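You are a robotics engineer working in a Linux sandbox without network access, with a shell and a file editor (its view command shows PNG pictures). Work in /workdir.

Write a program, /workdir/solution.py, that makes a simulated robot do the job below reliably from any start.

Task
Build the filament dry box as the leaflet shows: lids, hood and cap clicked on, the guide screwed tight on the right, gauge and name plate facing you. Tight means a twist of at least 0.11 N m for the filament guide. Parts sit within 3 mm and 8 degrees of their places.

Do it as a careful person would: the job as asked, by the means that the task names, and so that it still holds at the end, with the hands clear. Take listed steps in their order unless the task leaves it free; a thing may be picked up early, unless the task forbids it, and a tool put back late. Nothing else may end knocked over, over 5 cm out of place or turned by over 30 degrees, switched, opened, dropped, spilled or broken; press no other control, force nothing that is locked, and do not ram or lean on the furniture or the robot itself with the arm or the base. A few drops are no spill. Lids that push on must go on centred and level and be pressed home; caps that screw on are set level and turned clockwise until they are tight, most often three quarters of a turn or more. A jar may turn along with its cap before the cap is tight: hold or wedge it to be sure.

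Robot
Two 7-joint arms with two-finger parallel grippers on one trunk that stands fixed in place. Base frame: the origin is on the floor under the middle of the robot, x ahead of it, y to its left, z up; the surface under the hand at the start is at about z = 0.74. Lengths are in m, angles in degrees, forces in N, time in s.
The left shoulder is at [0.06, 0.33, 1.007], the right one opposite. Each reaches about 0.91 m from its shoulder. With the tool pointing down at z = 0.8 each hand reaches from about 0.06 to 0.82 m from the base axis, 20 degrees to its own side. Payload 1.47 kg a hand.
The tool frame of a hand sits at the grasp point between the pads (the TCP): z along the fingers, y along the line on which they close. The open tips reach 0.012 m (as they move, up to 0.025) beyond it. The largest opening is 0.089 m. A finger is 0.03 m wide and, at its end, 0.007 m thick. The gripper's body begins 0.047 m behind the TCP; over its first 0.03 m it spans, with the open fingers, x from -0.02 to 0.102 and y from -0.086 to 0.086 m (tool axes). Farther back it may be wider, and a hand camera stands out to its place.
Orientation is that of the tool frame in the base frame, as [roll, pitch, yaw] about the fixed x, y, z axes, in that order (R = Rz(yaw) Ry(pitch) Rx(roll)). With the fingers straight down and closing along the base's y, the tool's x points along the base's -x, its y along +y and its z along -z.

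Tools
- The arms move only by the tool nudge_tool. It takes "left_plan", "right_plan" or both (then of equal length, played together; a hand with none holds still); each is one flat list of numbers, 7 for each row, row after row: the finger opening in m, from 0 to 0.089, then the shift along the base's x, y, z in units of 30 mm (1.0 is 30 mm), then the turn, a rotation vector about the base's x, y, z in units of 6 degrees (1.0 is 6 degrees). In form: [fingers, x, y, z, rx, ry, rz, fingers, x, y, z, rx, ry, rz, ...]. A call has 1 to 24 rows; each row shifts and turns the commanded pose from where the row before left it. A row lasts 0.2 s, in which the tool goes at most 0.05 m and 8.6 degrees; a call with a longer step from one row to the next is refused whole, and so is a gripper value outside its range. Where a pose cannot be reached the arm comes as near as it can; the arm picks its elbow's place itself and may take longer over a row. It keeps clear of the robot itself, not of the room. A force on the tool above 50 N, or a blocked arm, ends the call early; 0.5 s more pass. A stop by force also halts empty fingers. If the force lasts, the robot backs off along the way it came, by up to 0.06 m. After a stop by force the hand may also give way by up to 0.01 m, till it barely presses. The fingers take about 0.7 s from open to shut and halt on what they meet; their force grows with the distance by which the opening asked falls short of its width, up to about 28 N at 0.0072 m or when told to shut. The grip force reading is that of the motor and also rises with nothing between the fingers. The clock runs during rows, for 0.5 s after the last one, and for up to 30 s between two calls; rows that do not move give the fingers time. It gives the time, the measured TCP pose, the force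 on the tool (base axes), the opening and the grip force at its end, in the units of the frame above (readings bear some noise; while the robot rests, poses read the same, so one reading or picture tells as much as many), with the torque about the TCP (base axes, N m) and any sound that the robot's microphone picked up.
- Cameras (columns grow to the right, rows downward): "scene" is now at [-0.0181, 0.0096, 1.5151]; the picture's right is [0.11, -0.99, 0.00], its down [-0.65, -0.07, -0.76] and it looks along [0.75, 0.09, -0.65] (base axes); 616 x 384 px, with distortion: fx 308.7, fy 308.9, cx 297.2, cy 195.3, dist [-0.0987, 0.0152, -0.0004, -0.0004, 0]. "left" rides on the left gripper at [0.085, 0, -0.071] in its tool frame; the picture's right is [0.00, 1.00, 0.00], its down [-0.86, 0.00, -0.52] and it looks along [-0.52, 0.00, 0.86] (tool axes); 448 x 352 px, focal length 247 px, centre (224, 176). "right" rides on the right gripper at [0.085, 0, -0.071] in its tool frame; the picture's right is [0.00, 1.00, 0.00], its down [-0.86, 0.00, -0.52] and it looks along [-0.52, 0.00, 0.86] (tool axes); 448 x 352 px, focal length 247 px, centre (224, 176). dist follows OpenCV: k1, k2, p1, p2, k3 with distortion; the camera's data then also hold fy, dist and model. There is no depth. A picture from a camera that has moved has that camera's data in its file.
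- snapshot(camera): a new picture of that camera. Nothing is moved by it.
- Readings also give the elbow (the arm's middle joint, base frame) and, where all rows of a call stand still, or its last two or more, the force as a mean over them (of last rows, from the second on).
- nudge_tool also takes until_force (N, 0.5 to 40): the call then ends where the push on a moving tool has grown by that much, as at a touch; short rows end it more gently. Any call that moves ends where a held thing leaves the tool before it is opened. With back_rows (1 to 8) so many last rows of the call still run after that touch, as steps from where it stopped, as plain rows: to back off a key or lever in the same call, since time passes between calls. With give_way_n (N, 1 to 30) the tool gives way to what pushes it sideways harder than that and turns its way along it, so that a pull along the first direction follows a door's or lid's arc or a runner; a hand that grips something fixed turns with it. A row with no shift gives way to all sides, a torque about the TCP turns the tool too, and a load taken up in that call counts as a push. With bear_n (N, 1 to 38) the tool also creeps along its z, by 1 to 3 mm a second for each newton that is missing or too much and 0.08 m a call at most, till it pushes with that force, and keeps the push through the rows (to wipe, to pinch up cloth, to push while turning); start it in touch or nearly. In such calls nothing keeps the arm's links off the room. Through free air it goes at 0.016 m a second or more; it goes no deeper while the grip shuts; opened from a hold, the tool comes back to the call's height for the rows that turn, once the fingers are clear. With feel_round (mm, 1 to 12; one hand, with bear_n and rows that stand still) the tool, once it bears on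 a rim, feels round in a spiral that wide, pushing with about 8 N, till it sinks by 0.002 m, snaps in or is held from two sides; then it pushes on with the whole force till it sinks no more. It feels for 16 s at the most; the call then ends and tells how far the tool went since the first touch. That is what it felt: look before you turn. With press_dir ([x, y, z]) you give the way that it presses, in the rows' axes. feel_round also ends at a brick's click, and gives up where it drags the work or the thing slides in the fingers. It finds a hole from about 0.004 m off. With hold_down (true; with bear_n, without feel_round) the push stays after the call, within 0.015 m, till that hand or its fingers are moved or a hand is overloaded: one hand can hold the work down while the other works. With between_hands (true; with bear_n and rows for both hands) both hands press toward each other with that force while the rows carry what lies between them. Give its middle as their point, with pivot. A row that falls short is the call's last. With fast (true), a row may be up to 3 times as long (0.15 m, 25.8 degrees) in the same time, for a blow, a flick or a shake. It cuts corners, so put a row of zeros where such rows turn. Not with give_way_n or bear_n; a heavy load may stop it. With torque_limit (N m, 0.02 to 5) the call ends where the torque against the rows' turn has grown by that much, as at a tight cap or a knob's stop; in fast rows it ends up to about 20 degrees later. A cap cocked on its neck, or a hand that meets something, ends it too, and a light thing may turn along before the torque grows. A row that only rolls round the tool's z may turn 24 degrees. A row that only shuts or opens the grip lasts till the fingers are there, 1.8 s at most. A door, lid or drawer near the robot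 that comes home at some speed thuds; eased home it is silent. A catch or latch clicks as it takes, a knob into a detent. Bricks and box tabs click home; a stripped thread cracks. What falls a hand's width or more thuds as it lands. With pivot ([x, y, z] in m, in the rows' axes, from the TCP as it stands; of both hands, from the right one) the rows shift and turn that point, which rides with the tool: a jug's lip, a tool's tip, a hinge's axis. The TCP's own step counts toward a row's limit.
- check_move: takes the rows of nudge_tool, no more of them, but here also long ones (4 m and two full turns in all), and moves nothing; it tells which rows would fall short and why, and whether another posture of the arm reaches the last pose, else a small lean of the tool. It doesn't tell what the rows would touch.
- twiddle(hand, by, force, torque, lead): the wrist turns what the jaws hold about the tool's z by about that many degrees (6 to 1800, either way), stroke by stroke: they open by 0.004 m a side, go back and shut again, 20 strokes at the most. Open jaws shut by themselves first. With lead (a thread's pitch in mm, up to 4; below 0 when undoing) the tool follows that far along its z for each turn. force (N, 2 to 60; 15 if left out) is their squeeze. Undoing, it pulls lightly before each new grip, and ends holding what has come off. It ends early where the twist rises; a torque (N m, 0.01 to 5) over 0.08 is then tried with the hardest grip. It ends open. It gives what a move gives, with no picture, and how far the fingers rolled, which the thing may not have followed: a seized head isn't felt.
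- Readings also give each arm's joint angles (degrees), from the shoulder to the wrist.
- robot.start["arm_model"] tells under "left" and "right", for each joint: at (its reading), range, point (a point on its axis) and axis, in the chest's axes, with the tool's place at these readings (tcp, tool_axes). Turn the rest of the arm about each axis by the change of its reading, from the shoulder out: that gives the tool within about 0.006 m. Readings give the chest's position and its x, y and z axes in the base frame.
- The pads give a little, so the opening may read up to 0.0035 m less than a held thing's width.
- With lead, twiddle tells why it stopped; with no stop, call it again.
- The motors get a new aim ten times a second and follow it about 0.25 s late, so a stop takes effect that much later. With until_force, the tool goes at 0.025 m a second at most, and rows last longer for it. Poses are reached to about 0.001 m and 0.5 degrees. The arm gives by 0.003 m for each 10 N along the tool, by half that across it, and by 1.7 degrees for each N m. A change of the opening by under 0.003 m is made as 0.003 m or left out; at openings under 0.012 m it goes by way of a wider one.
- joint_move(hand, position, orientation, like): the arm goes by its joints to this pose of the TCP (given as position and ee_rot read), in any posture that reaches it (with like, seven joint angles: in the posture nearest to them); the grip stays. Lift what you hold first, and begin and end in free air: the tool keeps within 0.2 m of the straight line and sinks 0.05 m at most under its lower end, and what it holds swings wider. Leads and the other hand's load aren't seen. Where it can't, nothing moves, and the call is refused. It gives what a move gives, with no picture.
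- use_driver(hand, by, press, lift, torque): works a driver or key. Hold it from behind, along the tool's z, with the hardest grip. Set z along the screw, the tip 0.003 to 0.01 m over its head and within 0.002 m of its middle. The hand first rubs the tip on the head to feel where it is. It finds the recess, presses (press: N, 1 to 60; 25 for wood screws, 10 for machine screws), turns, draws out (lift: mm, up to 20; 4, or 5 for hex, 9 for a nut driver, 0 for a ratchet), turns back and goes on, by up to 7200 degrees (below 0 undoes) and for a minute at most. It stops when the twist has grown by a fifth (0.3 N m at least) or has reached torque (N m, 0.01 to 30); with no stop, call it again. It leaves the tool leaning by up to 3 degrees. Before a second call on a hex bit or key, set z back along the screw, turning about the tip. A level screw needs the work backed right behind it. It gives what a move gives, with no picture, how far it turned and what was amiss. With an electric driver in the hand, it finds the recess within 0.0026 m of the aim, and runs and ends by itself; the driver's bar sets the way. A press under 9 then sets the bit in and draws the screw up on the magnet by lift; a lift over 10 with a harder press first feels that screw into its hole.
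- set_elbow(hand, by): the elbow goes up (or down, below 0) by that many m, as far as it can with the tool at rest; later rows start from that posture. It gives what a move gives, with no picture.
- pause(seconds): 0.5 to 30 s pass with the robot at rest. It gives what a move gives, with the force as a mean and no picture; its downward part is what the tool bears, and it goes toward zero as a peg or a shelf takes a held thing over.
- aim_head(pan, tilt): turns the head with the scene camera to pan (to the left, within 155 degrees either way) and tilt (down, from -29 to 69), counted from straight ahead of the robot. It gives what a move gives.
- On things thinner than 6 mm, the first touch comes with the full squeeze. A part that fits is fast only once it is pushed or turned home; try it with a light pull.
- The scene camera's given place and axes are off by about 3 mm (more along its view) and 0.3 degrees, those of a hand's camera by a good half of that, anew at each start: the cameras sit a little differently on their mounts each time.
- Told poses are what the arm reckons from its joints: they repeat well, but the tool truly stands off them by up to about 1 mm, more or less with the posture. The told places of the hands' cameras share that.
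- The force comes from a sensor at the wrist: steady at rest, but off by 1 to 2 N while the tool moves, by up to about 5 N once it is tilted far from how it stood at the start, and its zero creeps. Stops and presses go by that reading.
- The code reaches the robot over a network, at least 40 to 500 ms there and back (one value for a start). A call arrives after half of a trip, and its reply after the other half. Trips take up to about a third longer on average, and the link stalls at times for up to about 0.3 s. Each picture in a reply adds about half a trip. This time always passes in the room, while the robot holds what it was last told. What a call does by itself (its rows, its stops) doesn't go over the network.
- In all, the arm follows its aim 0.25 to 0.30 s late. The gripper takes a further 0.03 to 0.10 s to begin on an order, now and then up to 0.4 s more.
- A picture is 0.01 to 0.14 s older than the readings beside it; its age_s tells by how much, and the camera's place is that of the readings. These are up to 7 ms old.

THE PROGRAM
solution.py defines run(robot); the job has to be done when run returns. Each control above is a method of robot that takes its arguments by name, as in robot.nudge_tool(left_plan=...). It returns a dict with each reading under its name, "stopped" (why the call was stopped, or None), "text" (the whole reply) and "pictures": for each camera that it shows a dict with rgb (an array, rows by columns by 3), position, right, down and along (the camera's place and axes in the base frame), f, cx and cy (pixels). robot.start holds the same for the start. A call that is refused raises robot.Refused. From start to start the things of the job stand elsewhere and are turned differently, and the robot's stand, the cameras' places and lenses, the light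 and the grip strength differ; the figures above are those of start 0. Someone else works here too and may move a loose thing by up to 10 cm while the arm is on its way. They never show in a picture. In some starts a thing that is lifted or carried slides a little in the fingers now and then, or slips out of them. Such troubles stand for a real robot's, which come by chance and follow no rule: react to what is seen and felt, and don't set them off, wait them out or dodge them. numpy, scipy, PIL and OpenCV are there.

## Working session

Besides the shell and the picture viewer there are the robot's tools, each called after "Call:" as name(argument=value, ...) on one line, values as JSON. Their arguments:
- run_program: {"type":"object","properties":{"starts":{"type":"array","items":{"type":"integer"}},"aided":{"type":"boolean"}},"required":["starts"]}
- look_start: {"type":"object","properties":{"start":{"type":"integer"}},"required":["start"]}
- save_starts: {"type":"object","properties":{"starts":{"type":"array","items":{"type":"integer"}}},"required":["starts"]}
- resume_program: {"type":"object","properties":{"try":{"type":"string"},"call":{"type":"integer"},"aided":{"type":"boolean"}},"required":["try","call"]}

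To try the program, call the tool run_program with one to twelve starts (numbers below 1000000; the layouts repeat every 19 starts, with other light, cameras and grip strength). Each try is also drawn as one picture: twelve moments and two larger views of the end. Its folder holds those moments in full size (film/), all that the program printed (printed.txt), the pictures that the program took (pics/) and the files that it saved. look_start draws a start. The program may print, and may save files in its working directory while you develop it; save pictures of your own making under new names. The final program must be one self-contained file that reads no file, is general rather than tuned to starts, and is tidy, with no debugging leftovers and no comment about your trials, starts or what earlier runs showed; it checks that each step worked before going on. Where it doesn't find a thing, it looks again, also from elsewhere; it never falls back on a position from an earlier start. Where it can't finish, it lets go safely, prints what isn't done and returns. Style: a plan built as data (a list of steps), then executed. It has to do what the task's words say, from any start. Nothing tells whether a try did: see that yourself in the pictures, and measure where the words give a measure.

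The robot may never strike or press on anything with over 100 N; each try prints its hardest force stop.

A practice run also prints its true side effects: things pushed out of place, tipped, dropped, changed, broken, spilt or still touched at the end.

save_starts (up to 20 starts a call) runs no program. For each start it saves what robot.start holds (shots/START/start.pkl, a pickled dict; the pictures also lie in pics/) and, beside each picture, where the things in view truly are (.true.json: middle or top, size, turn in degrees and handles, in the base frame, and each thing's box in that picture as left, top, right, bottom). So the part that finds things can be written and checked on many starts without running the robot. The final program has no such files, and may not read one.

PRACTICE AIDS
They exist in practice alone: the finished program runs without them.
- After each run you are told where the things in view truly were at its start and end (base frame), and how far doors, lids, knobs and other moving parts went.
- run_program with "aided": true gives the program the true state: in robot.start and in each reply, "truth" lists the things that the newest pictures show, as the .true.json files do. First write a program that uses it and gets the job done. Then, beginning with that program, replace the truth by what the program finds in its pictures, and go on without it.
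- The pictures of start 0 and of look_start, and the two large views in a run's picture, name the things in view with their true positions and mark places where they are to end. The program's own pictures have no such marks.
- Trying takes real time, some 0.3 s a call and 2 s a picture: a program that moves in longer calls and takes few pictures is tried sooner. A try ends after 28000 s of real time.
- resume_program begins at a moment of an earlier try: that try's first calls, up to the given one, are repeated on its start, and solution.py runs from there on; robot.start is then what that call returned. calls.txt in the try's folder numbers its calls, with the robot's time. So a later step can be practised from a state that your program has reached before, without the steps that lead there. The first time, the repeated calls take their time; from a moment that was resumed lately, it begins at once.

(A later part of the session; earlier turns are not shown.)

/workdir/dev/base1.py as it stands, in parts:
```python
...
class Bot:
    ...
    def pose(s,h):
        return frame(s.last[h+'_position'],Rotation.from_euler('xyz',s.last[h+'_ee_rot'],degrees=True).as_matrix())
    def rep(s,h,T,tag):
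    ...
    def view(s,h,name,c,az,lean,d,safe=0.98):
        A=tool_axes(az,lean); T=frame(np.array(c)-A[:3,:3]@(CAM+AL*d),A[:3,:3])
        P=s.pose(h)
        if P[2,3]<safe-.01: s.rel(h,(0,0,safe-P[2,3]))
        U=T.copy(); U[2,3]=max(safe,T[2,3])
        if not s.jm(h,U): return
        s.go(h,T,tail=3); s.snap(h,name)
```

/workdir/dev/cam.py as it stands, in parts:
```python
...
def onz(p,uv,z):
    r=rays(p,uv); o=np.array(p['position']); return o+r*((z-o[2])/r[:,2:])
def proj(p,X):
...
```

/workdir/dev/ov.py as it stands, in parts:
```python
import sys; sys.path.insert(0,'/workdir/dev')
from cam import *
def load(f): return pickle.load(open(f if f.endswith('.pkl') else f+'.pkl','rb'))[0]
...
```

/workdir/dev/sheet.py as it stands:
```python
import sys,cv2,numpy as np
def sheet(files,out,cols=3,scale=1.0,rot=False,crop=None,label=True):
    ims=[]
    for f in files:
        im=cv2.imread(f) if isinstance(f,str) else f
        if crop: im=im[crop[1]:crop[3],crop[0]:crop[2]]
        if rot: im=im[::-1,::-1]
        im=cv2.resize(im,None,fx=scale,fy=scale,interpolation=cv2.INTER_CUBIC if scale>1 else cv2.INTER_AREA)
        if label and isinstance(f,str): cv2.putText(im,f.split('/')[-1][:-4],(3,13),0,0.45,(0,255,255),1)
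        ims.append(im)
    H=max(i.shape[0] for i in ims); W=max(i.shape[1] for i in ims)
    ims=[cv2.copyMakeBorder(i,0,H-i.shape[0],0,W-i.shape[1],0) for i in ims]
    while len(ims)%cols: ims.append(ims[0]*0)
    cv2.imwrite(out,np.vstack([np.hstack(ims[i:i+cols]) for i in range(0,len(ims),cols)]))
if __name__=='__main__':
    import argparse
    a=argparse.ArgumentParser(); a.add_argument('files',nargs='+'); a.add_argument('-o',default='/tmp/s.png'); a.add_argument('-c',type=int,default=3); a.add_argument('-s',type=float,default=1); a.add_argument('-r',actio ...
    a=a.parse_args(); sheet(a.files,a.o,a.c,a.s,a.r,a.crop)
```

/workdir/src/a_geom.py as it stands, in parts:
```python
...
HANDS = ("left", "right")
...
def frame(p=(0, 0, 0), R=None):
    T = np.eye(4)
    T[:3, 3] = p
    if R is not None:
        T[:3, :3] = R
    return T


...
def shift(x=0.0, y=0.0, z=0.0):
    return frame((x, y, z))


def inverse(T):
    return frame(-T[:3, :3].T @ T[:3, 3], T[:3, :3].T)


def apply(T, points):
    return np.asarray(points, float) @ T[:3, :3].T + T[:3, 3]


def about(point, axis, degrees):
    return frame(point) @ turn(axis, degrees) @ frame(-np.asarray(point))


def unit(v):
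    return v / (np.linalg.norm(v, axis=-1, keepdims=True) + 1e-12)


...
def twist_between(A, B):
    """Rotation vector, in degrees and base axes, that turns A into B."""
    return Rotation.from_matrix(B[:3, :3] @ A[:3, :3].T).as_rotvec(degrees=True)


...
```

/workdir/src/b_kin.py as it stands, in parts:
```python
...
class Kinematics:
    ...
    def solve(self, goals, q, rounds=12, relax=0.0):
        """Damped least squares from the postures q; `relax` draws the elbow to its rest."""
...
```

View /tmp/s.png

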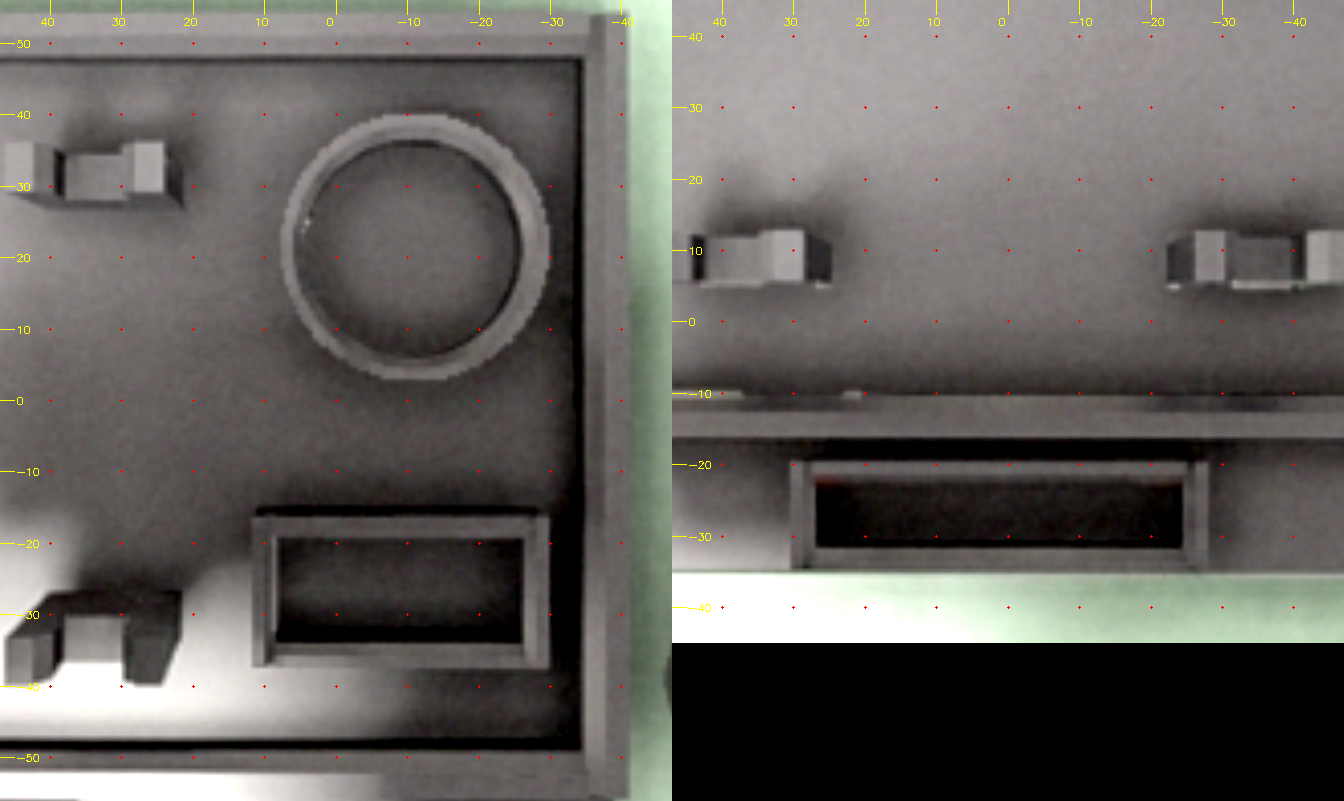

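View /tmp/s2.png

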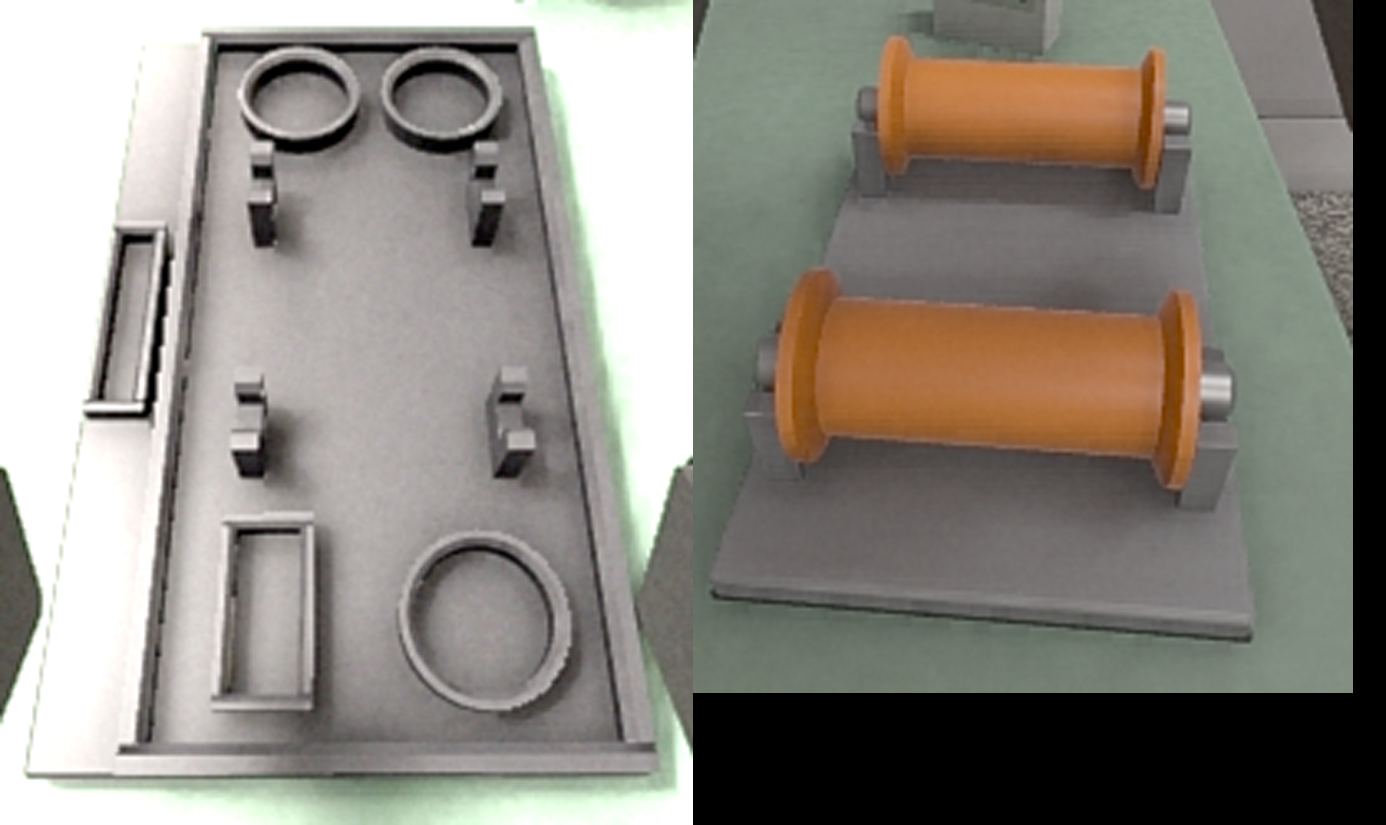

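```bash
cd /workdir && cat > src/c_shape.py <<'EOF'

# ---------------------------------------------------------------- solids

class Solid:
    """A box, or a cylinder along its z, with its place in the owner's frame (metres)."""

    def __init__(self, is_round, T, half, drawn=True):
        self.is_round, self.T, self.half, self.drawn = is_round, T, np.array(half, float), drawn
        self.back = inverse(T)

    def clearance(self, points):
        p = np.abs(apply(self.back, points))
        if self.is_round:
            d = np.stack([np.hypot(p[..., 0], p[..., 1]) - self.half[0], p[..., 2] - self.half[2]], axis=-1)
        else:
            d = p - self.half
        return np.linalg.norm(np.maximum(d, 0), axis=-1) + np.minimum(d.max(axis=-1), 0)

    def hides(self, eye, points, grow):
        """Whether the line of sight to each point runs through the solid."""
        o, half = apply(self.back, eye), self.half + grow
        d = apply(self.back, points) - o
        d = np.where(np.abs(d) < 1e-9, 1e-9, d)
        a, b = (-half - o) / d, (half - o) / d
        near, far = np.minimum(a, b).max(axis=1), np.maximum(a, b).min(axis=1)
        if self.is_round:
            dd, od = (d[:, :2] ** 2).sum(axis=1), d[:, :2] @ o[:2]
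            root = np.sqrt(np.maximum(od ** 2 - dd * (o[:2] @ o[:2] - half[0] ** 2), 0))
            near, far = np.maximum(near, (-od - root) / dd), np.minimum(far, (-od + root) / dd)
        return np.minimum(far, 1.0) > np.maximum(near, 0.0)

    def edges(self, eye, step):
        """Points on the edges and outline, with their directions."""
        r, _, h = self.half
        if self.is_round:
            e = apply(self.back, eye)
            runs = [circle(0, 0, z, r, step) for z in (-h, h)]
            spread = np.arccos(min(1.0, r / max(np.hypot(e[0], e[1]), 1e-9)))
            for a in np.arctan2(e[1], e[0]) + np.array([-spread, spread]):
                runs.append(line((r * np.cos(a), r * np.sin(a), -h), (r * np.cos(a), r * np.sin(a), h), step))
        else:
            corners = self.half * list(itertools.product((-1, 1), repeat=3))
            runs = [line(a, b, step) for a, b in itertools.combinations(corners, 2) if (a != b).sum() == 1]
        runs = np.vstack(runs)
        return np.hstack([apply(self.T, runs[:, :3]), runs[:, 3:] @ self.T[:3, :3].T])

    def surface(self, step):
        """Points spread over the surface."""
        ticks = [np.linspace(-h, h, int(np.ceil(2 * h / step)) + 1) for h in self.half]
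        p = np.array(list(itertools.product(*ticks)))
        p = p[(np.abs(p) >= self.half - 1e-9).any(axis=1)]
        if self.is_round:
            p[:, :2] = unit(p[:, :2]) * np.abs(p[:, :2]).max(axis=1, keepdims=True)
        return apply(self.T, p)


def line(a, b, step):
    a, b = np.asarray(a, float), np.asarray(b, float)
    n = max(1, int(np.linalg.norm(b - a) / step))
    return np.hstack([a + (b - a) * ((np.arange(n) + 0.5) / n)[:, None], np.tile(unit(b - a), (n, 1))])


def circle(x, y, z, r, step):
    a = np.linspace(0, 2 * np.pi, max(12, int(2 * np.pi * r / step)), endpoint=False)
    return np.c_[x + r * np.cos(a), y + r * np.sin(a), z + 0 * a, -np.sin(a), np.cos(a), 0 * a]


def box(xs, ys, zs, drawn=True):
    """A box from its extents in millimetres."""
    spans = np.array([xs, ys, zs], float) / 1000
    return Solid(False, frame(spans.mean(axis=1)), np.abs(spans[:, 1] - spans[:, 0]) / 2, drawn)


def cylinder(radius, zs, x=0.0, y=0.0, drawn=True):
    """An upright cylinder from its measures in millimetres."""
    return Solid(True, frame(np.array([x, y, sum(zs) / 2]) / 1000),
                 np.array([radius, radius, (zs[1] - zs[0]) / 2]) / 1000, drawn)


class Shape:
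    """Solids, and further lines (two ends) and level circles (x, y, z, radius) in millimetres."""

    def __init__(self, solids, lines=(), circles=(), clear=False):
        self.solids, self.clear = solids, clear
        self.lines = np.array(lines, float) / 1000
        self.circles = np.array(circles, float) / 1000
        self.corners = np.vstack([s.surface(1.0) if not s.is_round else s.surface(s.half[0] / 2) for s in solids])
        self.low, self.high = self.corners.min(axis=0), self.corners.max(axis=0)
        self.middle = (self.low + self.high) / 2
        self.radius = np.linalg.norm(self.corners - self.middle, axis=1).max()

    def clearance(self, T, points):
        local = apply(inverse(T), points)
        return np.min([s.clearance(local) for s in self.solids], axis=0)

    def hides(self, T, eye, points, grow):
        back = inverse(T)
        eye, points = apply(back, eye), apply(back, points)
        return np.any([s.hides(eye, points, grow) for s in self.solids], axis=0)

    def edges(self, T, eye, step):
        local_eye = apply(inverse(T), eye)
        runs = [s.edges(local_eye, step) for s in self.solids if s.drawn]
        runs += [line(a, b, step) for a, b in self.lines] + [circle(*c, step) for c in self.circles]
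        runs = np.vstack(runs)
        return apply(T, runs[:, :3]), runs[:, 3:] @ T[:3, :3].T

    def surface(self, step):
        return np.vstack([s.surface(step) for s in self.solids])

EOF
cat > src/e_view.py <<'EOF'

# ---------------------------------------------------------------- pictures

class View:
    """A picture, its camera's frame (right, down, along) and what blocks its sight."""

    def __init__(self, picture, T=None, blockers=()):
        axes = np.array([picture["right"], picture["down"], picture["along"]]).T
        self.T = frame(picture["position"], axes) if T is None else T
        self.blockers = list(blockers)
        self.rgb = cv2.GaussianBlur(np.asarray(picture["rgb"], np.float32), (0, 0), 0.6)
        self.K = np.array([[picture["f"], 0, picture["cx"] - 0.5],
                           [0, picture.get("fy", picture["f"]), picture["cy"] - 0.5], [0, 0, 1]])
        self.dist = np.array(picture.get("dist", np.zeros(5)), float)

    @property
    def eye(self):
        return self.T[:3, 3]

    def project(self, points):
        c = apply(inverse(self.T), np.atleast_2d(points))
        n = c[:, :2] / np.maximum(c[:, 2:], 1e-3)
        r2 = np.minimum((n ** 2).sum(axis=1, keepdims=True), 3.0)
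        return n * (1 + self.dist[0] * r2 + self.dist[1] * r2 ** 2) * np.diag(self.K)[:2] + self.K[:2, 2]

    def on_level(self, pixels, z):
        """Where the rays through these pixels meet the level z."""
        n = cv2.undistortPoints(np.array(pixels, float).reshape(-1, 1, 2), self.K, self.dist)[:, 0]
        rays = np.c_[n, np.ones(len(n))] @ self.T[:3, :3].T
        return self.eye + rays * (z - self.eye[2]) / np.minimum(rays[:, 2:], -1e-3)

    def shows(self, points, others=(), border=3):
        """Which points are inside the picture and not behind a hand or one of `others`."""
        points = np.atleast_2d(points)
        uv = self.project(points)
        seen = ((uv >= border) & (uv < np.array(self.rgb.shape[1::-1]) - 1 - border)).all(axis=1)
        for shape, T in self.blockers:
            seen &= ~shape.hides(T, self.eye, points, 0.0012)
        for shape, T in others:
            seen &= ~shape.hides(T, self.eye, points, 0.0002)
        return seen

    def colours(self, uv, image=None):
        image = self.rgb if image is None else image
        uv = np.asarray(uv, np.float32)
        flat = uv.reshape(-1, uv.shape[-2], 2)
        values = cv2.remap(image, flat[..., 0], flat[..., 1], cv2.INTER_LINEAR, borderMode=cv2.BORDER_REPLICATE)
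        return values.reshape(uv.shape[:-1] + image.shape[2:])


class Outline:
    """The visible edges of a shape in a view, and the contrast found across each of them."""

    TICK = 0.5

    def __init__(self, view, shape, T, others, span):
        depth = np.linalg.norm(apply(T, shape.middle) - view.eye)
        points, along = shape.edges(T, view.eye, 2.5 * depth / view.K[0, 0])
        self.whole = np.ones(len(points), bool) if shape.clear else ~shape.hides(T, view.eye, points, -0.0002)
        self.keep = self.whole & view.shows(points, others)
        self.view, self.points = view, points[self.keep]
        self.offsets = np.arange(-span, span + self.TICK / 2, self.TICK)
        if len(self.points) == 0:
            return
        self.uv = view.project(self.points)
        tangent = unit(view.project(self.points + 1e-4 * along[self.keep]) - self.uv)
        self.normal = tangent[:, ::-1] * [1, -1]
        across = self.uv[:, None] + self.normal[:, None] * np.r_[-span - 0.5, self.offsets, span + 0.5][:, None]
        profile = np.mean([view.colours(across + k * tangent[:, None]) for k in (-1, 0, 1)], axis=0)
        level = ndimage.uniform_filter1d(profile.mean(axis=2), 13, axis=1)[:, 1:-1]
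        self.contrast = np.linalg.norm(profile[:, 2:] - profile[:, :-2], axis=2) / (level + 25)
        self.merit = self.contrast ** 2 / (self.contrast ** 2 + 0.08 ** 2)

    def slopes(self, moves):
        """Pixels across the edge for one unit of each move."""
        return np.stack([((self.view.project(apply(m(0.01), self.points)) - self.uv) * self.normal).sum(axis=1) * 100
                         for m in moves], axis=1)

    def nearest_edge(self, width):
        """Offset of the likeliest edge across each point, and its weight."""
        c = self.contrast
        peak = (c[:, 1:-1] >= c[:, :-2]) & (c[:, 1:-1] > c[:, 2:])
        score = peak * np.sqrt(c[:, 1:-1]) * np.exp(-0.5 * (self.offsets[1:-1] / width) ** 2)
        rows, k = np.arange(len(c)), score.argmax(axis=1) + 1
        a, b, d = c[rows, k - 1], c[rows, k], c[rows, k + 1]
        offset = self.offsets[k] + self.TICK * np.clip(0.5 * (a - d) / np.minimum(a - 2 * b + d, -1e-9), -0.5, 0.5)
        return offset, self.merit[rows, k] * (score.max(axis=1) > 0)


def slide(axis, reach):
    """A freedom of a fit: a shift along an axis, of about `reach` metres."""
    return lambda centre: lambda u: frame(np.asarray(axis) * reach * u)


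def swivel(axis, reach):
    """A freedom of a fit: a turn about an axis through the thing, of about `reach` degrees."""
    return lambda centre: lambda u: about(centre, axis, reach * u)


def align(views, shape, T, freedoms, others=(), search=True):
    """Moves a shape within its freedoms until its edges lie on those of the views.

    Gives the pose, the share of its edges that found contrast, and the share in sight.
    """
    moves = [f(apply(T, shape.middle)) for f in freedoms]
    start, total = T, np.zeros(len(moves))

    def outlines(span):
        pose = start
        for move, u in zip(moves, total):
            pose = move(u) @ pose
        found = [Outline(v, shape, pose, others, span) for v in views]
        return pose, [o for o in found if len(o.points) >= 8]

    for scale in (1.0, 0.3) if search else ():
        T, lines = outlines(26 if scale == 1.0 else 9)
        if not lines:
            return T, 0.0, 0.0
        slopes = np.vstack([o.slopes(moves) for o in lines])
        ticks = int(min(15, 2500 ** (1 / len(moves)))) | 1
        grid = scale * np.array(list(itertools.product(np.linspace(-1, 1, ticks), repeat=len(moves))))
        coarse = scale * np.sqrt((slopes ** 2).mean(axis=0)).max() / (ticks - 1) / Outline.TICK
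        merit = ndimage.gaussian_filter1d(np.vstack([o.merit for o in lines]), max(0.7 * coarse, 0.5), axis=1)
        some = np.arange(0, len(merit), 1 + len(merit) // 500)
        index = np.rint(grid @ slopes[some].T / Outline.TICK + merit.shape[1] // 2).astype(int)
        score = merit[some, np.clip(index, 0, merit.shape[1] - 1)].mean(axis=1)
        total += grid[np.argmax(score * (1 - 0.03 * ((total + grid) ** 2).sum(axis=1)))]
    for width in (2.0, 1.3, 1.0, 0.8, None):
        T, lines = outlines(5)
        if not lines:
            return T, 0.0, 0.0
        offset, weight = np.hstack([o.nearest_edge(width or 1.0) for o in lines])
        if width is None:
            return (T, float(np.mean(weight * (np.abs(offset) < 1.0))),
                    max(o.keep.sum() / o.whole.sum() for o in lines))
        slopes, step = np.vstack([o.slopes(moves) for o in lines]), np.zeros(len(moves))
        for _ in range(4):
            w = weight / (1 + ((offset - slopes @ step) / (0.7 * width)) ** 2) ** 2
            step = np.linalg.solve(slopes.T @ (slopes * w[:, None]) + 4 * np.eye(len(moves)),
                                   slopes.T @ (w * offset) - 4 * total)
        total += step

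EOF
cat > dev/lib.py <<'EOF'
import glob,pickle,json,sys,time
sys.path.insert(0,'/workdir/dev')
for _f in sorted(glob.glob('/workdir/src/*.py')): exec(compile(open(_f).read(),_f,'exec'))
from sheet import sheet
from cam import start,truth
np.set_printoptions(precision=2,suppress=True,linewidth=170)
def bright(im,g=0.6): return (255*(np.clip(im,0,255)/255.)**g).astype(np.uint8)
def tool_of(r,h): return frame(r[h+'_position'],Rotation.from_euler('xyz',r[h+'_ee_rot'],degrees=True).as_matrix())
def overlay(view,items,zoom=4,pad=12,others=(),g=0.6,size=None):
    pts=[]
    for shape,T in items:
        o=Outline(view,shape,T,others,2)
        if len(o.points): pts.append(o.uv)
    uv=np.vstack(pts) if pts else np.array([[0,0],[447,351]])
    a=np.maximum(uv.min(0)-pad,0).astype(int); b=np.minimum(uv.max(0)+pad,view.rgb.shape[1::-1]).astype(int)
    if size: zoom=size/max(b-a)
    im=cv2.resize(bright(view.rgb[a[1]:b[1],a[0]:b[0],::-1],g),None,fx=zoom,fy=zoom,interpolation=cv2.INTER_CUBIC)
    for u in (uv-a+0.5)*zoom-0.5: cv2.circle(im,(int(u[0]*16),int(u[1]*16)),14,(255,0,255),-1,cv2.LINE_AA,4)
    return im
def calib_dims(build,p0,obs,free=None,sig=1.5,rounds=(2,1.5,1,1,0.8,0.8),verbose=True):
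    """obs: list of [view,T,freedoms,others(,arg)]; fits dims p (mm) and each pose."""
    names=list(p0); p=dict(p0); free=free or names
    tot=[np.zeros(len(o[2])) for o in obs]; T0=[o[1] for o in obs]
    for width in rounds:
        nd=len(free); N=nd+sum(len(o[2]) for o in obs); H=np.zeros((N,N)); g=np.zeros(N); k=nd; stats=[]
        for i,o in enumerate(obs):
            v,T,fr,oth=o[:4]; arg=o[4:]; sh=build(p,*arg); moves=[f(apply(T0[i],sh.middle)) for f in fr]
            T=T0[i]
            for m,u in zip(moves,tot[i]): T=m(u)@T
            o[1]=T
            L=Outline(v,sh,T,oth,5); idx=list(range(nd))+list(range(k,k+len(fr)))
            H[range(k,k+len(fr)),range(k,k+len(fr))]+=4; g[k:k+len(fr)]-=4*tot[i]; k+=len(fr)
            if len(L.points)<8: continue
            off,w=L.nearest_edge(width); w=w/(1+(off/(0.7*width))**2)**2
            step=2.5*np.linalg.norm(apply(T,sh.middle)-v.eye)/v.K[0,0]; cols=[]
            for n in free:
                for e in (1e-3,-1e-3):
                    P=build({**p,n:p[n]+e},*arg).edges(T,v.eye,step)[0]
                    if len(P)==len(L.keep): break
                cols.append(((v.project(P[L.keep])-L.uv)*L.normal).sum(1)/e)
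            J=np.c_[np.array(cols).T,L.slopes(moves)] if moves else np.array(cols).T
            H[np.ix_(idx,idx)]+=J.T@(J*w[:,None]); g[idx]+=J.T@(w*off); stats.append(np.sqrt((w*off**2).sum()/w.sum()))
        H[range(nd),range(nd)]+=1/sig**2; g[:nd]-=np.array([p[n]-p0[n] for n in free])/sig**2
        d=np.linalg.solve(H,g); k=nd
        for n,x in zip(free,d): p[n]+=x
        for i,o in enumerate(obs): tot[i]+=d[k:k+len(o[2])]; k+=len(o[2])
    if verbose: print({n:round(float(p[n]),2) for n in names},'rms',np.mean(stats).round(2))
    return p,tot
EOF
cat > /tmp/t.py <<'EOF'
exec(open('/workdir/dev/lib.py').read())
MOUNT=frame((0.085,0,-0.071),np.array([[0,1,0],[-0.85535,0,-0.51805],[-0.51805,0,0.85535]]).T)
def tip(gap):
    y=0.035465-(0.0889-gap)/2
    return 0.012+np.sqrt(0.055**2-y*y)-0.042039
def build(p,gap):
    g=gap*500+p['dg']; t=tip(gap)*1000+p['dt']; L=[]
    for s in (-1,1):
        L+=[[(p['w'],s*g,t),(p['w'],s*(g+p['th']),t)],[(p['w'],s*g,t),(-p['w2'],s*g,t)],[(-p['w2'],s*g,t),(-p['w2'],s*g,t-22)],[(p['w'],s*(g+p['th']),t),(p['w'],s*(g+p['th']),t-14)]]
    return Shape([box((-1,1),(-1,1),(t-1,t),False)],L,clear=True)
p=dict(dg=0,dt=0,w=15,w2=15,th=6.5)
obs=[];told=[]
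for s in range(19):
    d=start(s)
    for h in HANDS:
        v=View(d['pictures'][h],MOUNT)
        fr=[slide(X,.002),slide(Y,.002),slide(Z,.002),swivel(MOUNT[:3,2],0.3)]
        T,q,_=align([v],build(p,d[h+'_finger_gap']),frame(),fr)
        obs.append([v,T,fr,(),d[h+'_finger_gap']]); told.append(apply(inverse(tool_of(d,h)),d['pictures'][h]['position'])-MOUNT[:3,3])
p,tot=calib_dims(build,p,obs,free=['th','w2'])
off=np.array([apply(o[1],(0,0,0.012)) - (0,0,0.012) for o in obs])*1000
print(off.mean(0),off.std(0),np.abs(off).max(0)); print(np.corrcoef(off.T,np.array(told).T)[:3,3:]); print(np.linalg.norm(off,axis=1))
print(np.std([twist_between(frame(),o[1]) for o in obs],0))
ims=[overlay(o[0],[(build(p,o[4]),o[1])],2.5) for o in obs[:4]]
for g in (89,70,50,30,15,0):
    pic,r=pickle.load(open(f'/workdir/runs/005_start0/fing{g}.pkl','rb')); v=View(pic,MOUNT); gap=r['right_finger_gap']
    T,q,_=align([v],build(p,gap),frame(),fr); print(g,gap,(apply(T,(0,0,.012))-(0,0,.012))*1000,twist_between(frame(),T),q)
    if g in (50,15): ims.append(cv2.resize(bright(v.rgb[150:,80:370,::-1],0.5),None,fx=2.2,fy=2.2))
sheet(ims,'/tmp/s.png',2)
EOF
python3 /tmp/t.py
```

```text
{'dg': 0.0, 'dt': 0.0, 'w': 15.0, 'w2': 14.31, 'th': 7.5} rms 0.19
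[-0.49  0.32 -1.19] [1.14 1.09 1.34] [2.76 2.35 4.03]
[[ 0.12 -0.11  0.01]
 [ 0.05 -0.11 -0.05]
 [-0.18  0.15  0.01]]
[2.28 1.43 0.9  2.03 2.74 1.5  1.73 2.02 2.27 3.36 2.02 2.23 1.57 2.84 2.98 4.04 2.07 1.81 3.24 2.4  2.04 2.05 2.62 2.14 2.37 1.75 1.93 4.06 3.14 1.54 1.79 1.72 2.97
 3.93 2.23 1.52 3.62 1.74]
[0.04 0.   0.06]Traceback (most recent call last):
  File "/tmp/t.py", line 26, in <module>
    pic,r=pickle.load(open(f'/workdir/runs/005_start0/fing{g}.pkl','rb')); v=View(pic,MOUNT); gap=r['right_finger_gap']
                                                                                                  ~^^^^^^^^^^^^^^^^^^^^
KeyError: 'right_finger_gap'
```

View /tmp/s.png

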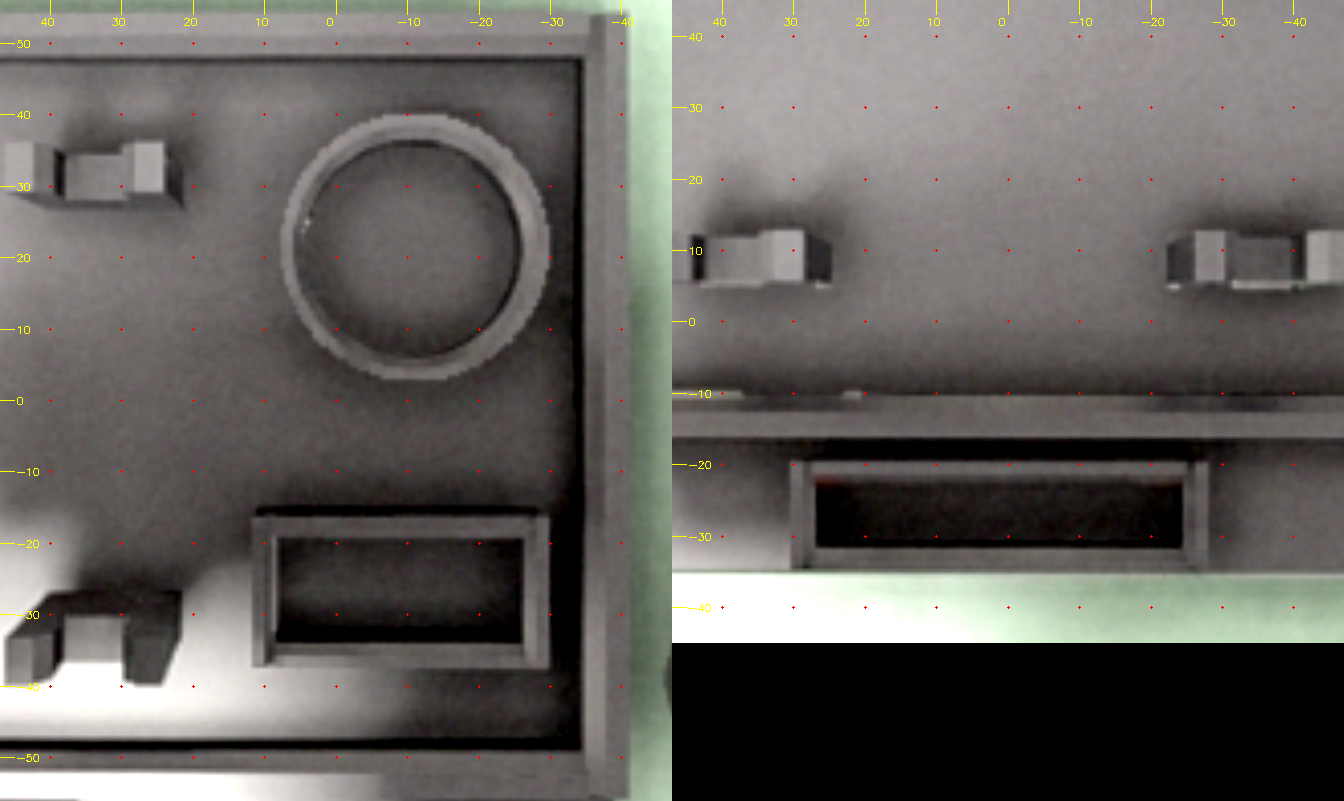

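```bash
cd /workdir && sed -i "s/gap=r\['right_finger_gap'\]/gap={89:.0887,70:.0699,50:.05,30:.03,15:.0148,0:0}[g]/" /tmp/t.py && sed -i "s/ims=\[overlay.*/ims=[overlay(o[0],[(build(p,o[4]),o[1])],2.5) for o in obs[:2]]; v=obs[12][0]; ims+=[cv2.resize(bright(v.rgb[212:292,75:155,::-1],0.5),None,fx=7,fy=7,interpolation=cv2.INTER_CUBIC),overlay(v,[(Shape([box((0,1),(0,1),(0,1),False)],build(p,.0888).lines[:4]*1000,clear=True),obs[12][1])],7,g=0.5)]/" /tmp/t.py && python3 /tmp/t.py | tail -6
```

```text
89 0.0887 [-1.18 -0.32 -0.98] [-0.  0.  0.] 0.9531384387321896
70 0.0699 [-1.41 -0.32 -0.81] [ 0.  0. -0.] 0.9545231671737773
50 0.05 [-1.28 -0.32 -0.74] [ 0.  0. -0.] 0.9490466282435658
30 0.03 [-1.12 -0.32 -1.14] [-0.  0.  0.] 0.844984744158056
15 0.0148 [-0.57 -0.34 -1.62] [ 0.  0. -0.] 0.7662631606821109
0 0 [-1.28  0.91 -0.74] [-0.01  0.    0.01] 0.741203478939564
```

View /tmp/s.png

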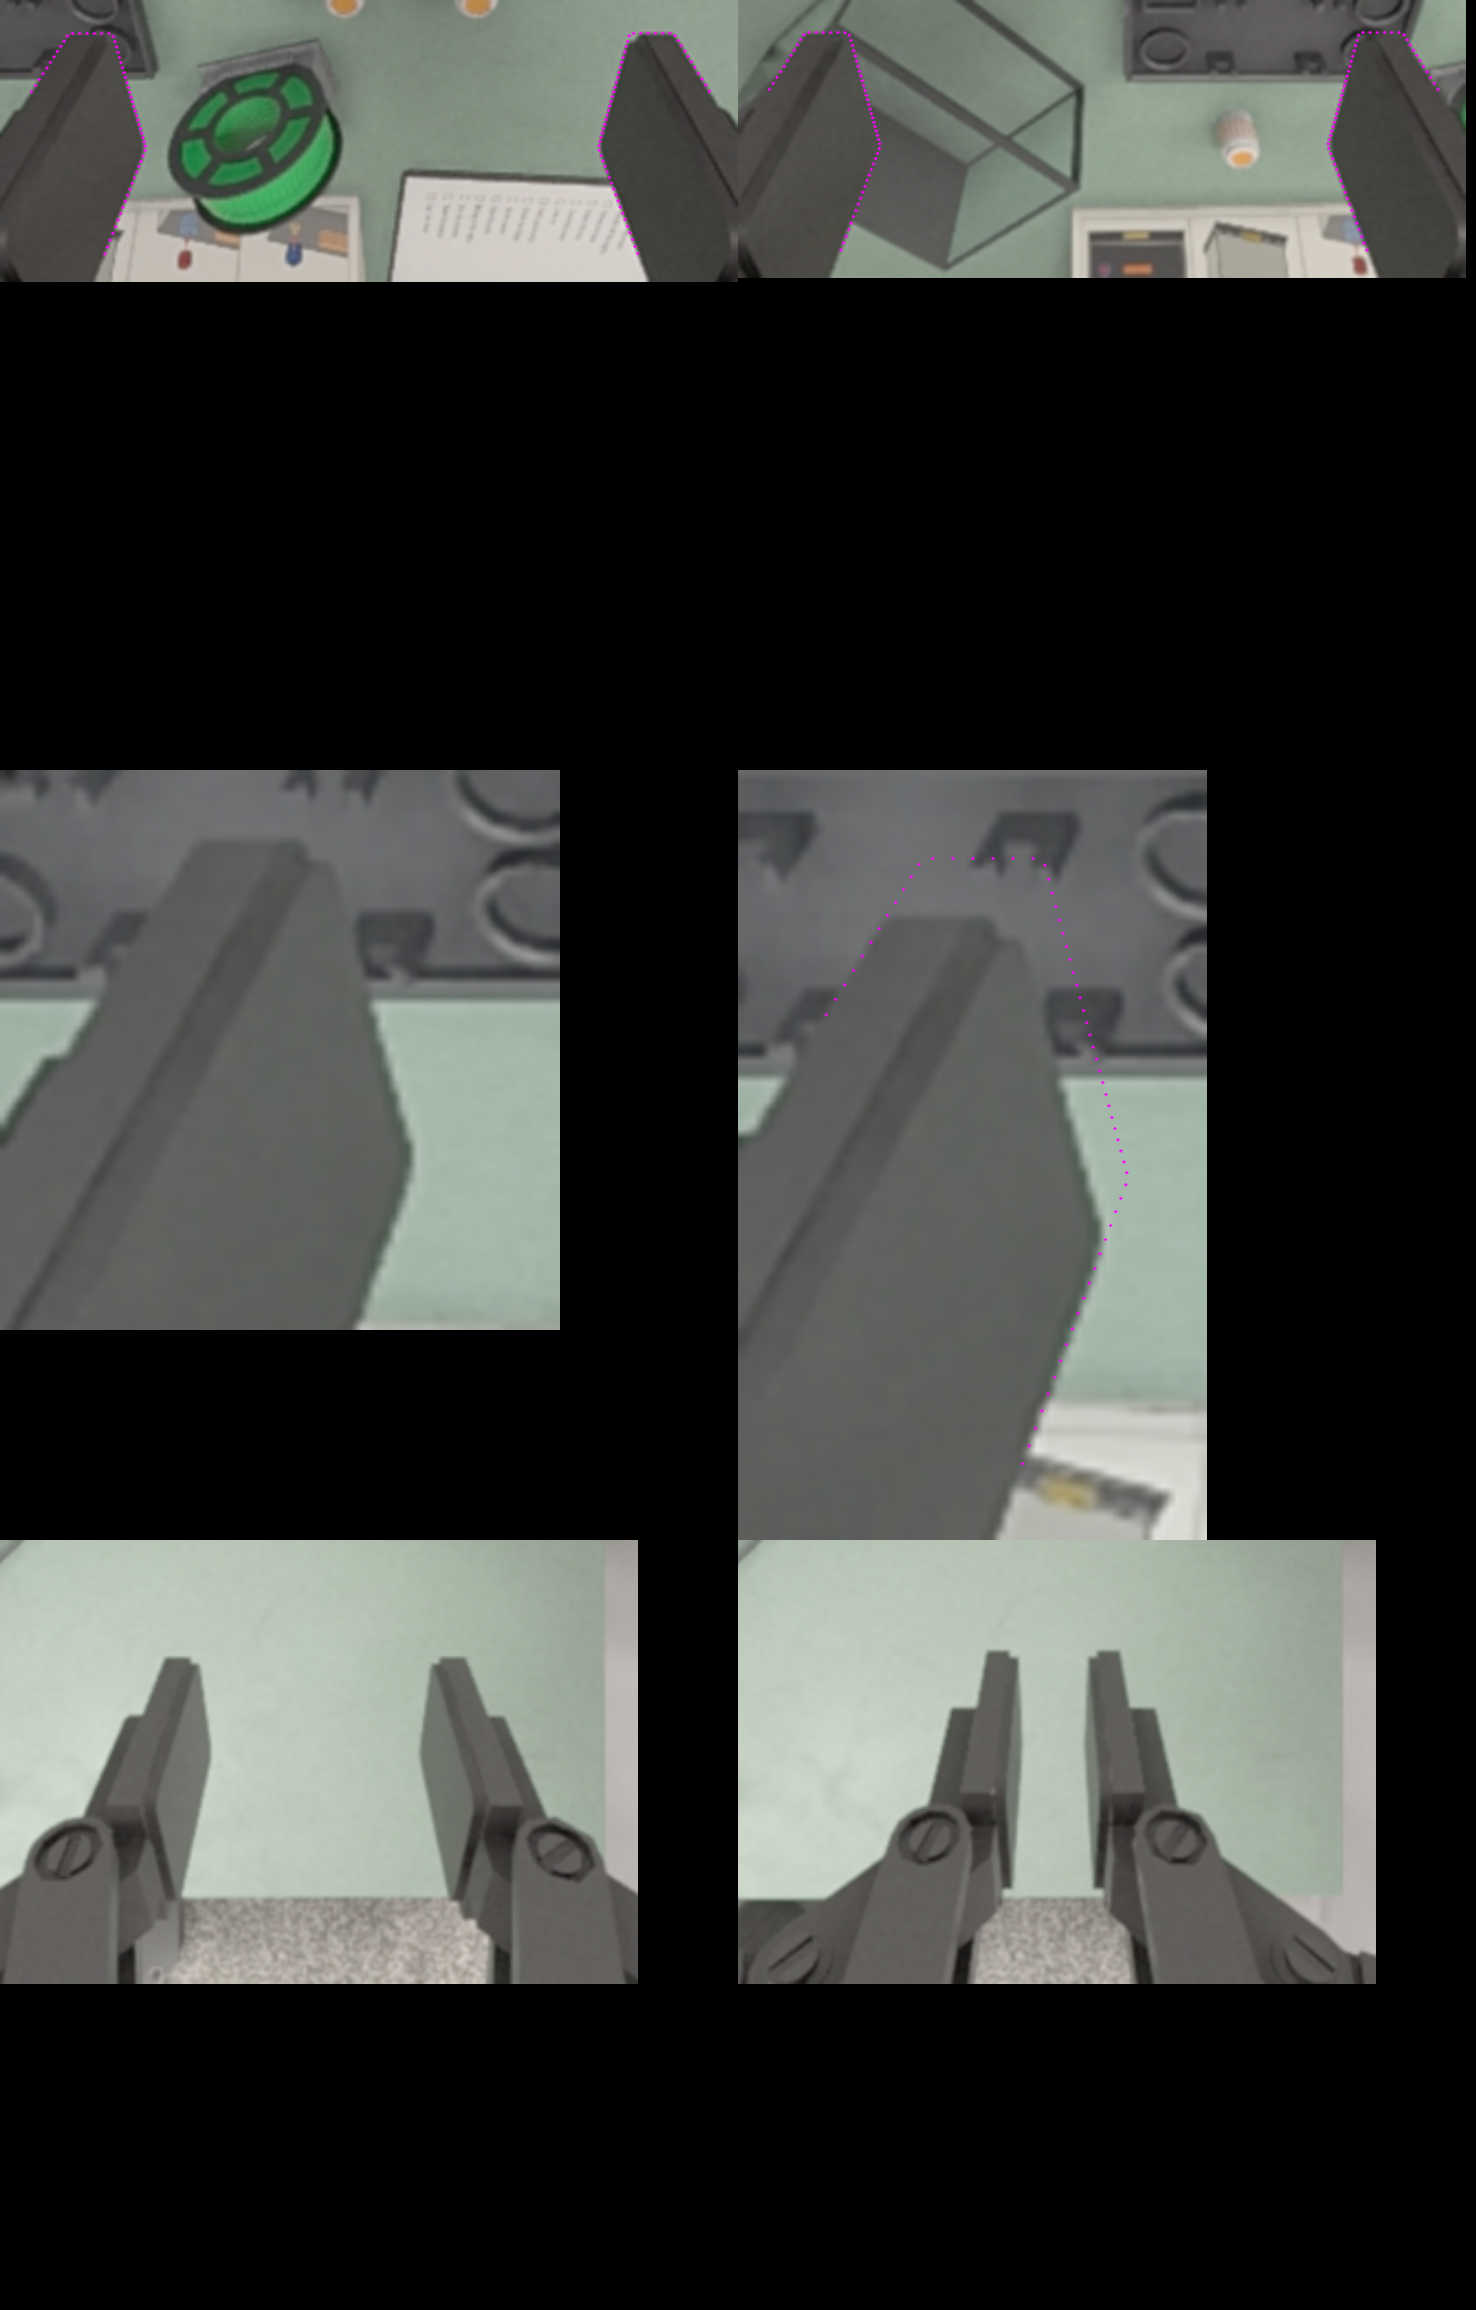

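```bash
cd /workdir && cat >> dev/lib.py <<'EOF'
MOUNT0=frame((0.085,0,-0.071),np.array([[0,1,0],[-0.85535,0,-0.51805],[-0.51805,0,0.85535]]).T)
def tip0(gap):
    y=0.035465-(0.0889-gap)/2
    return 0.012+np.sqrt(0.055**2-y*y)-0.042039
EOF
cat > /tmp/t.py <<'EOF'
exec(open('/workdir/dev/lib.py').read())
def build(p,gap):
    g=gap*500+p['dg']; t=tip0(gap)*1000+p['dt']; L=[]; tb=t+p['db']
    for s in (-1,1):
        L+=[[(p['w'],s*(g+2),tb),(p['w'],s*(g+p['th']),tb)],[(12,s*g,t),(-12,s*g,t)],[(-p['w2'],s*g,t-2),(-p['w2'],s*g,t-26)],[(p['w'],s*(g+p['th']),tb),(p['w'],s*(g+p['th']),tb-13)]]
    return Shape([box((-1,1),(-1,1),(t-1,t),False)],L,clear=True)
p=dict(dg=0,dt=-0.5,db=0,w=15,w2=14.3,th=7.3)
obs=[]
fr=[slide(MOUNT0[:3,0],.005),slide(MOUNT0[:3,1],.005),slide(MOUNT0[:3,2],.005)]
for s in range(19):
    d=start(s)
    for h in HANDS:
        v=View(d['pictures'][h],MOUNT0)
        T,q,_=align([v],build(p,d[h+'_finger_gap']),frame(),fr)
        if q>0.85: obs.append([v,T,fr+[swivel(MOUNT0[:3,2],0.3)],(),d[h+'_finger_gap']])
        else: print(s,h,q,T[:3,3]*1000)
for it in range(3):
    p,tot=calib_dims(build,p,obs,free=['th','w2','db'])
    off=np.array([apply(o[1],(0,0,0.012)) - (0,0,0.012) for o in obs])*1000
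    print(len(obs),off.mean(0),off.std(0),np.abs(off).max(0),np.std([twist_between(frame(),o[1]) for o in obs],0))
o2=[]
for g in (89,70,50,30):
    pic,r=pickle.load(open(f'/workdir/runs/005_start0/fing{g}.pkl','rb')); v=View(pic,MOUNT0); gap={89:.0887,70:.0699,50:.05,30:.03,15:.0148,0:0}[g]
    T,q,_=align([v],build(p,gap),frame(),fr); print(g,gap,(apply(T,(0,0,.012))-(0,0,.012))*1000,q)
# hand-eye from table texture in start 0 (right camera): features on the plane z=0.74
d=start(0); told=inverse(tool_of(d,'right'))@View(d['pictures']['right']).T
print(told[:3,3]*1000,twist_between(MOUNT0,told))
for n in ['foot0','foot5','foot6','hood0','guide0','rol0']:
    pic,r=pickle.load(open(f'/workdir/runs/005_start0/{n}.pkl','rb')); print(n,(View(pic).T@inverse(told))[:3,3]*1000)
EOF
python3 /tmp/t.py
```

```text
0 right 0.8193416513968259 [-1.08 -0.26 -0.38]
2 right 0.7592926387571626 [-0.56  1.14 -0.38]
5 right 0.8092794013463638 [ 0.55 -0.12 -1.61]
8 left 0.8319545980387678 [ 0.04  1.79 -0.53]
10 right 0.8135161247964089 [-1.25  1.11 -0.67]
14 right 0.829203161599043 [-0.53  1.32  0.95]
17 right 0.8493295487154413 [-0.59  0.9  -0.52]
18 right 0.8265196313322695 [ 0.26  0.5  -1.2 ]
{'dg': 0.0, 'dt': -0.5, 'db': -0.23, 'w': 15.0, 'w2': 14.38, 'th': 7.48} rms 0.15
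30 [-0.24  0.21 -1.13] [1.26 1.04 1.86] [2.64 2.36 5.6 ] [0.03 0.   0.05]
{'dg': 0.0, 'dt': -0.5, 'db': -0.25, 'w': 15.0, 'w2': 14.39, 'th': 7.47} rms 0.15
30 [-0.22  0.22 -1.12] [1.26 1.04 1.86] [2.62 2.36 5.6 ] [0.04 0.   0.07]
{'dg': 0.0, 'dt': -0.5, 'db': -0.27, 'w': 15.0, 'w2': 14.41, 'th': 7.46} rms 0.15
30 [-0.2   0.22 -1.12] [1.26 1.04 1.86] [2.6  2.35 5.6 ] [0.05 0.   0.08]
89 0.0887 [-1.07 -0.33 -0.42] 0.985371242922086
70 0.0699 [-1.29 -0.33 -0.27] 0.9860475968856078
50 0.05 [-1.18 -0.32 -0.16] 0.9851514542102814
30 0.03 [-0.99 -0.32 -0.64] 0.8349172186851501
[ 85.6   0.3 -71.4] [0.19 0.   0.04]
foot0 [633.78  -0.4  815.01]
foot5 [561.32   3.88 805.94]
foot6 [649.89 -85.5  833.74]
hood0 [ 684.18 -269.31  935.31]
guide0 [ 472.1  -313.28  772.02]
rol0 [439.59  97.57 795.51]
```

```bash
cd /workdir && cat > /tmp/t.py <<'EOF'
exec(open('/workdir/dev/lib.py').read())
d=start(0); told=inverse(tool_of(d,'right'))@View(d['pictures']['right']).T
M=shift(0.0011,0.00033,0.0003)@MOUNT0
def fingers(gap):
    g=gap*500;t=tip0(gap)*1000
    return Shape([b for s in (-1,1) for b in (box((-15,15),(s*g,s*(g+7.5)),(t-40,t)),box((-12,12),(s*g,s*(g+13)),(t-60,t-14)),box((-20,20),(s*g,s*(g+30)),(t-75,t-38)))])
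def lv(f):
    pic,r=pickle.load(open(f,'rb')); tool=View(pic).T@inverse(told); return View(pic,tool@M,[(fingers(.0888),tool)])
def rect(x0,x1,y0,y1,z): return [[(x0,y0,z),(x1,y0,z)],[(x1,y0,z),(x1,y1,z)],[(x1,y1,z),(x0,y1,z)],[(x0,y1,z),(x0,y0,z)]]
def build(p):
    g=type('P',(),p); S=[box((-66,66),(-108,108),(0,g.h0)),box((g.xf,66),(-108,108),(0,10),False)]
    S+=[box((g.xf,g.xf+3),(-108,108),(0,g.hr),False),box((63,66),(-108,108),(0,g.hr),False)]+[box((g.xf,66),(s*105,s*108),(0,g.hr),False) for s in (-1,1)]
    L=rect(g.xf,66,-108,108,g.hr)+rect(g.cx-g.ix,g.cx+g.ix,-g.iy,g.iy,g.hi)+rect(g.cx-g.ix,g.cx+g.ix,-g.iy,g.iy,10); C=[]
    for x,y in [(g.rx,g.ry),(g.rx,-g.ry),(g.rx2,g.ry)]:
        C+=[(x,y,g.rh,g.ro),(x,y,g.rh2,g.ri)]
    for x in (g.fx-g.fd,g.fx+g.fd):
        for y in (-g.fy,g.fy):
            S+=[box((x-g.ft,x+g.ft),(y+s*g.fi,y+s*g.fo),(10,g.fh)) for s in (-1,1)]+[box((x-g.ft,x+g.ft),(y-g.fo,y+g.fo),(10,g.fs))]
    L+=rect(g.gx-g.gox,g.gx+g.gox,g.gy-g.goy,g.gy+g.goy,g.gh)+rect(g.gx-g.gix,g.gx+g.gix,g.gy-g.giy,g.gy+g.giy,g.gh-1.5)
    L+=rect(g.px-g.pox,g.px+g.pox,-g.poy,g.poy,g.ph)+rect(g.px-g.pix,g.px+g.pix,-g.piy,g.piy,g.ph-1.5)
    return Shape(S,L,C)
p=dict(h0=8,xf=-46,hr=16,cx=10,ix=49.5,iy=101.5,hi=13.5,rx=32,rx2=-12,ry=77,rh=16,ro=18.5,rh2=14.5,ri=15.5,fx=10,fd=31,fy=35,ft=3,fi=5,fo=10,fh=32,fs=22,gx=-16.5,gy=-74,gox=10.5,goy=20.5,gix=7.5,giy=17.5,gh=16,px=-56.5,pox=7.5,poy=28.5,pix=4.5,piy=25.5,ph=14)
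V=[lv(f'/workdir/runs/005_start0/{n}.pkl') for n in ['foot0','foot1','foot2','foot3','foot4','foot6','foot5']]
fr=[slide(X,.003),slide(Y,.003),slide(Z,.002),swivel(Z,.5),swivel(X,.2),swivel(Y,.2)]
obs=[[v,align([v],build(p),shift(.65,0,.74),fr[:2]+fr[3:4])[0],fr,()] for v in V]
for it in range(3): p,tot=calib_dims(build,p,obs,sig=1.0,verbose=it==2)
for o in obs: print((o[1][:3,3]-(.65,0,.74))*1000,twist_between(frame(),o[1]))
sheet([overlay(obs[i][0],[(build(p),obs[i][1])],size=760,g=0.45) for i in (4,5)],'/tmp/s.png',2)
pickle.dump(p,open('/tmp/footp.pkl','wb'))
EOF
python3 /tmp/t.py
```

```text
{'h0': 9.2, 'xf': -45.19, 'hr': 16.83, 'cx': 10.4, 'ix': 49.97, 'iy': 102.45, 'hi': 14.41, 'rx': 32.66, 'rx2': -11.8, 'ry': 77.76, 'rh': 17.78, 'ro': 18.87, 'rh2': 15.86, 'ri': 15.62, 'fx': 10.44, 'fd': 31.27, 'fy': 34.28, 'ft': 3.0, 'fi': 4.54, 'fo': 10.06, 'fh': 31.84, 'fs': 22.68, 'gx': -15.93, 'gy': -75.76, 'gox': 10.73, 'goy': 20.91, 'gix': 7.5, 'giy': 17.6, 'gh': 17.78, 'px': -56.14, 'pox': 7.73, 'poy': 28.91, 'pix': 4.78, 'piy': 25.67, 'ph': 16.47} rms 0.22
[-0.96  0.22 -2.87] [-0.26  0.   -0.11]
[-0.64  0.79 -2.95] [-0.21  0.15 -0.05]
[-1.08 -0.33 -2.24] [-0.45  0.14 -0.07]
[-0.4   0.33 -2.44] [-0.36  0.11 -0.1 ]
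[-1.44  0.13 -2.79] [-0.27  0.08 -0.13]
[-0.4   2.66 -3.05] [-0.2   0.05 -0.16]
[ 2.18  0.38 -1.82] [-0.16  0.11 -0.2 ]
```

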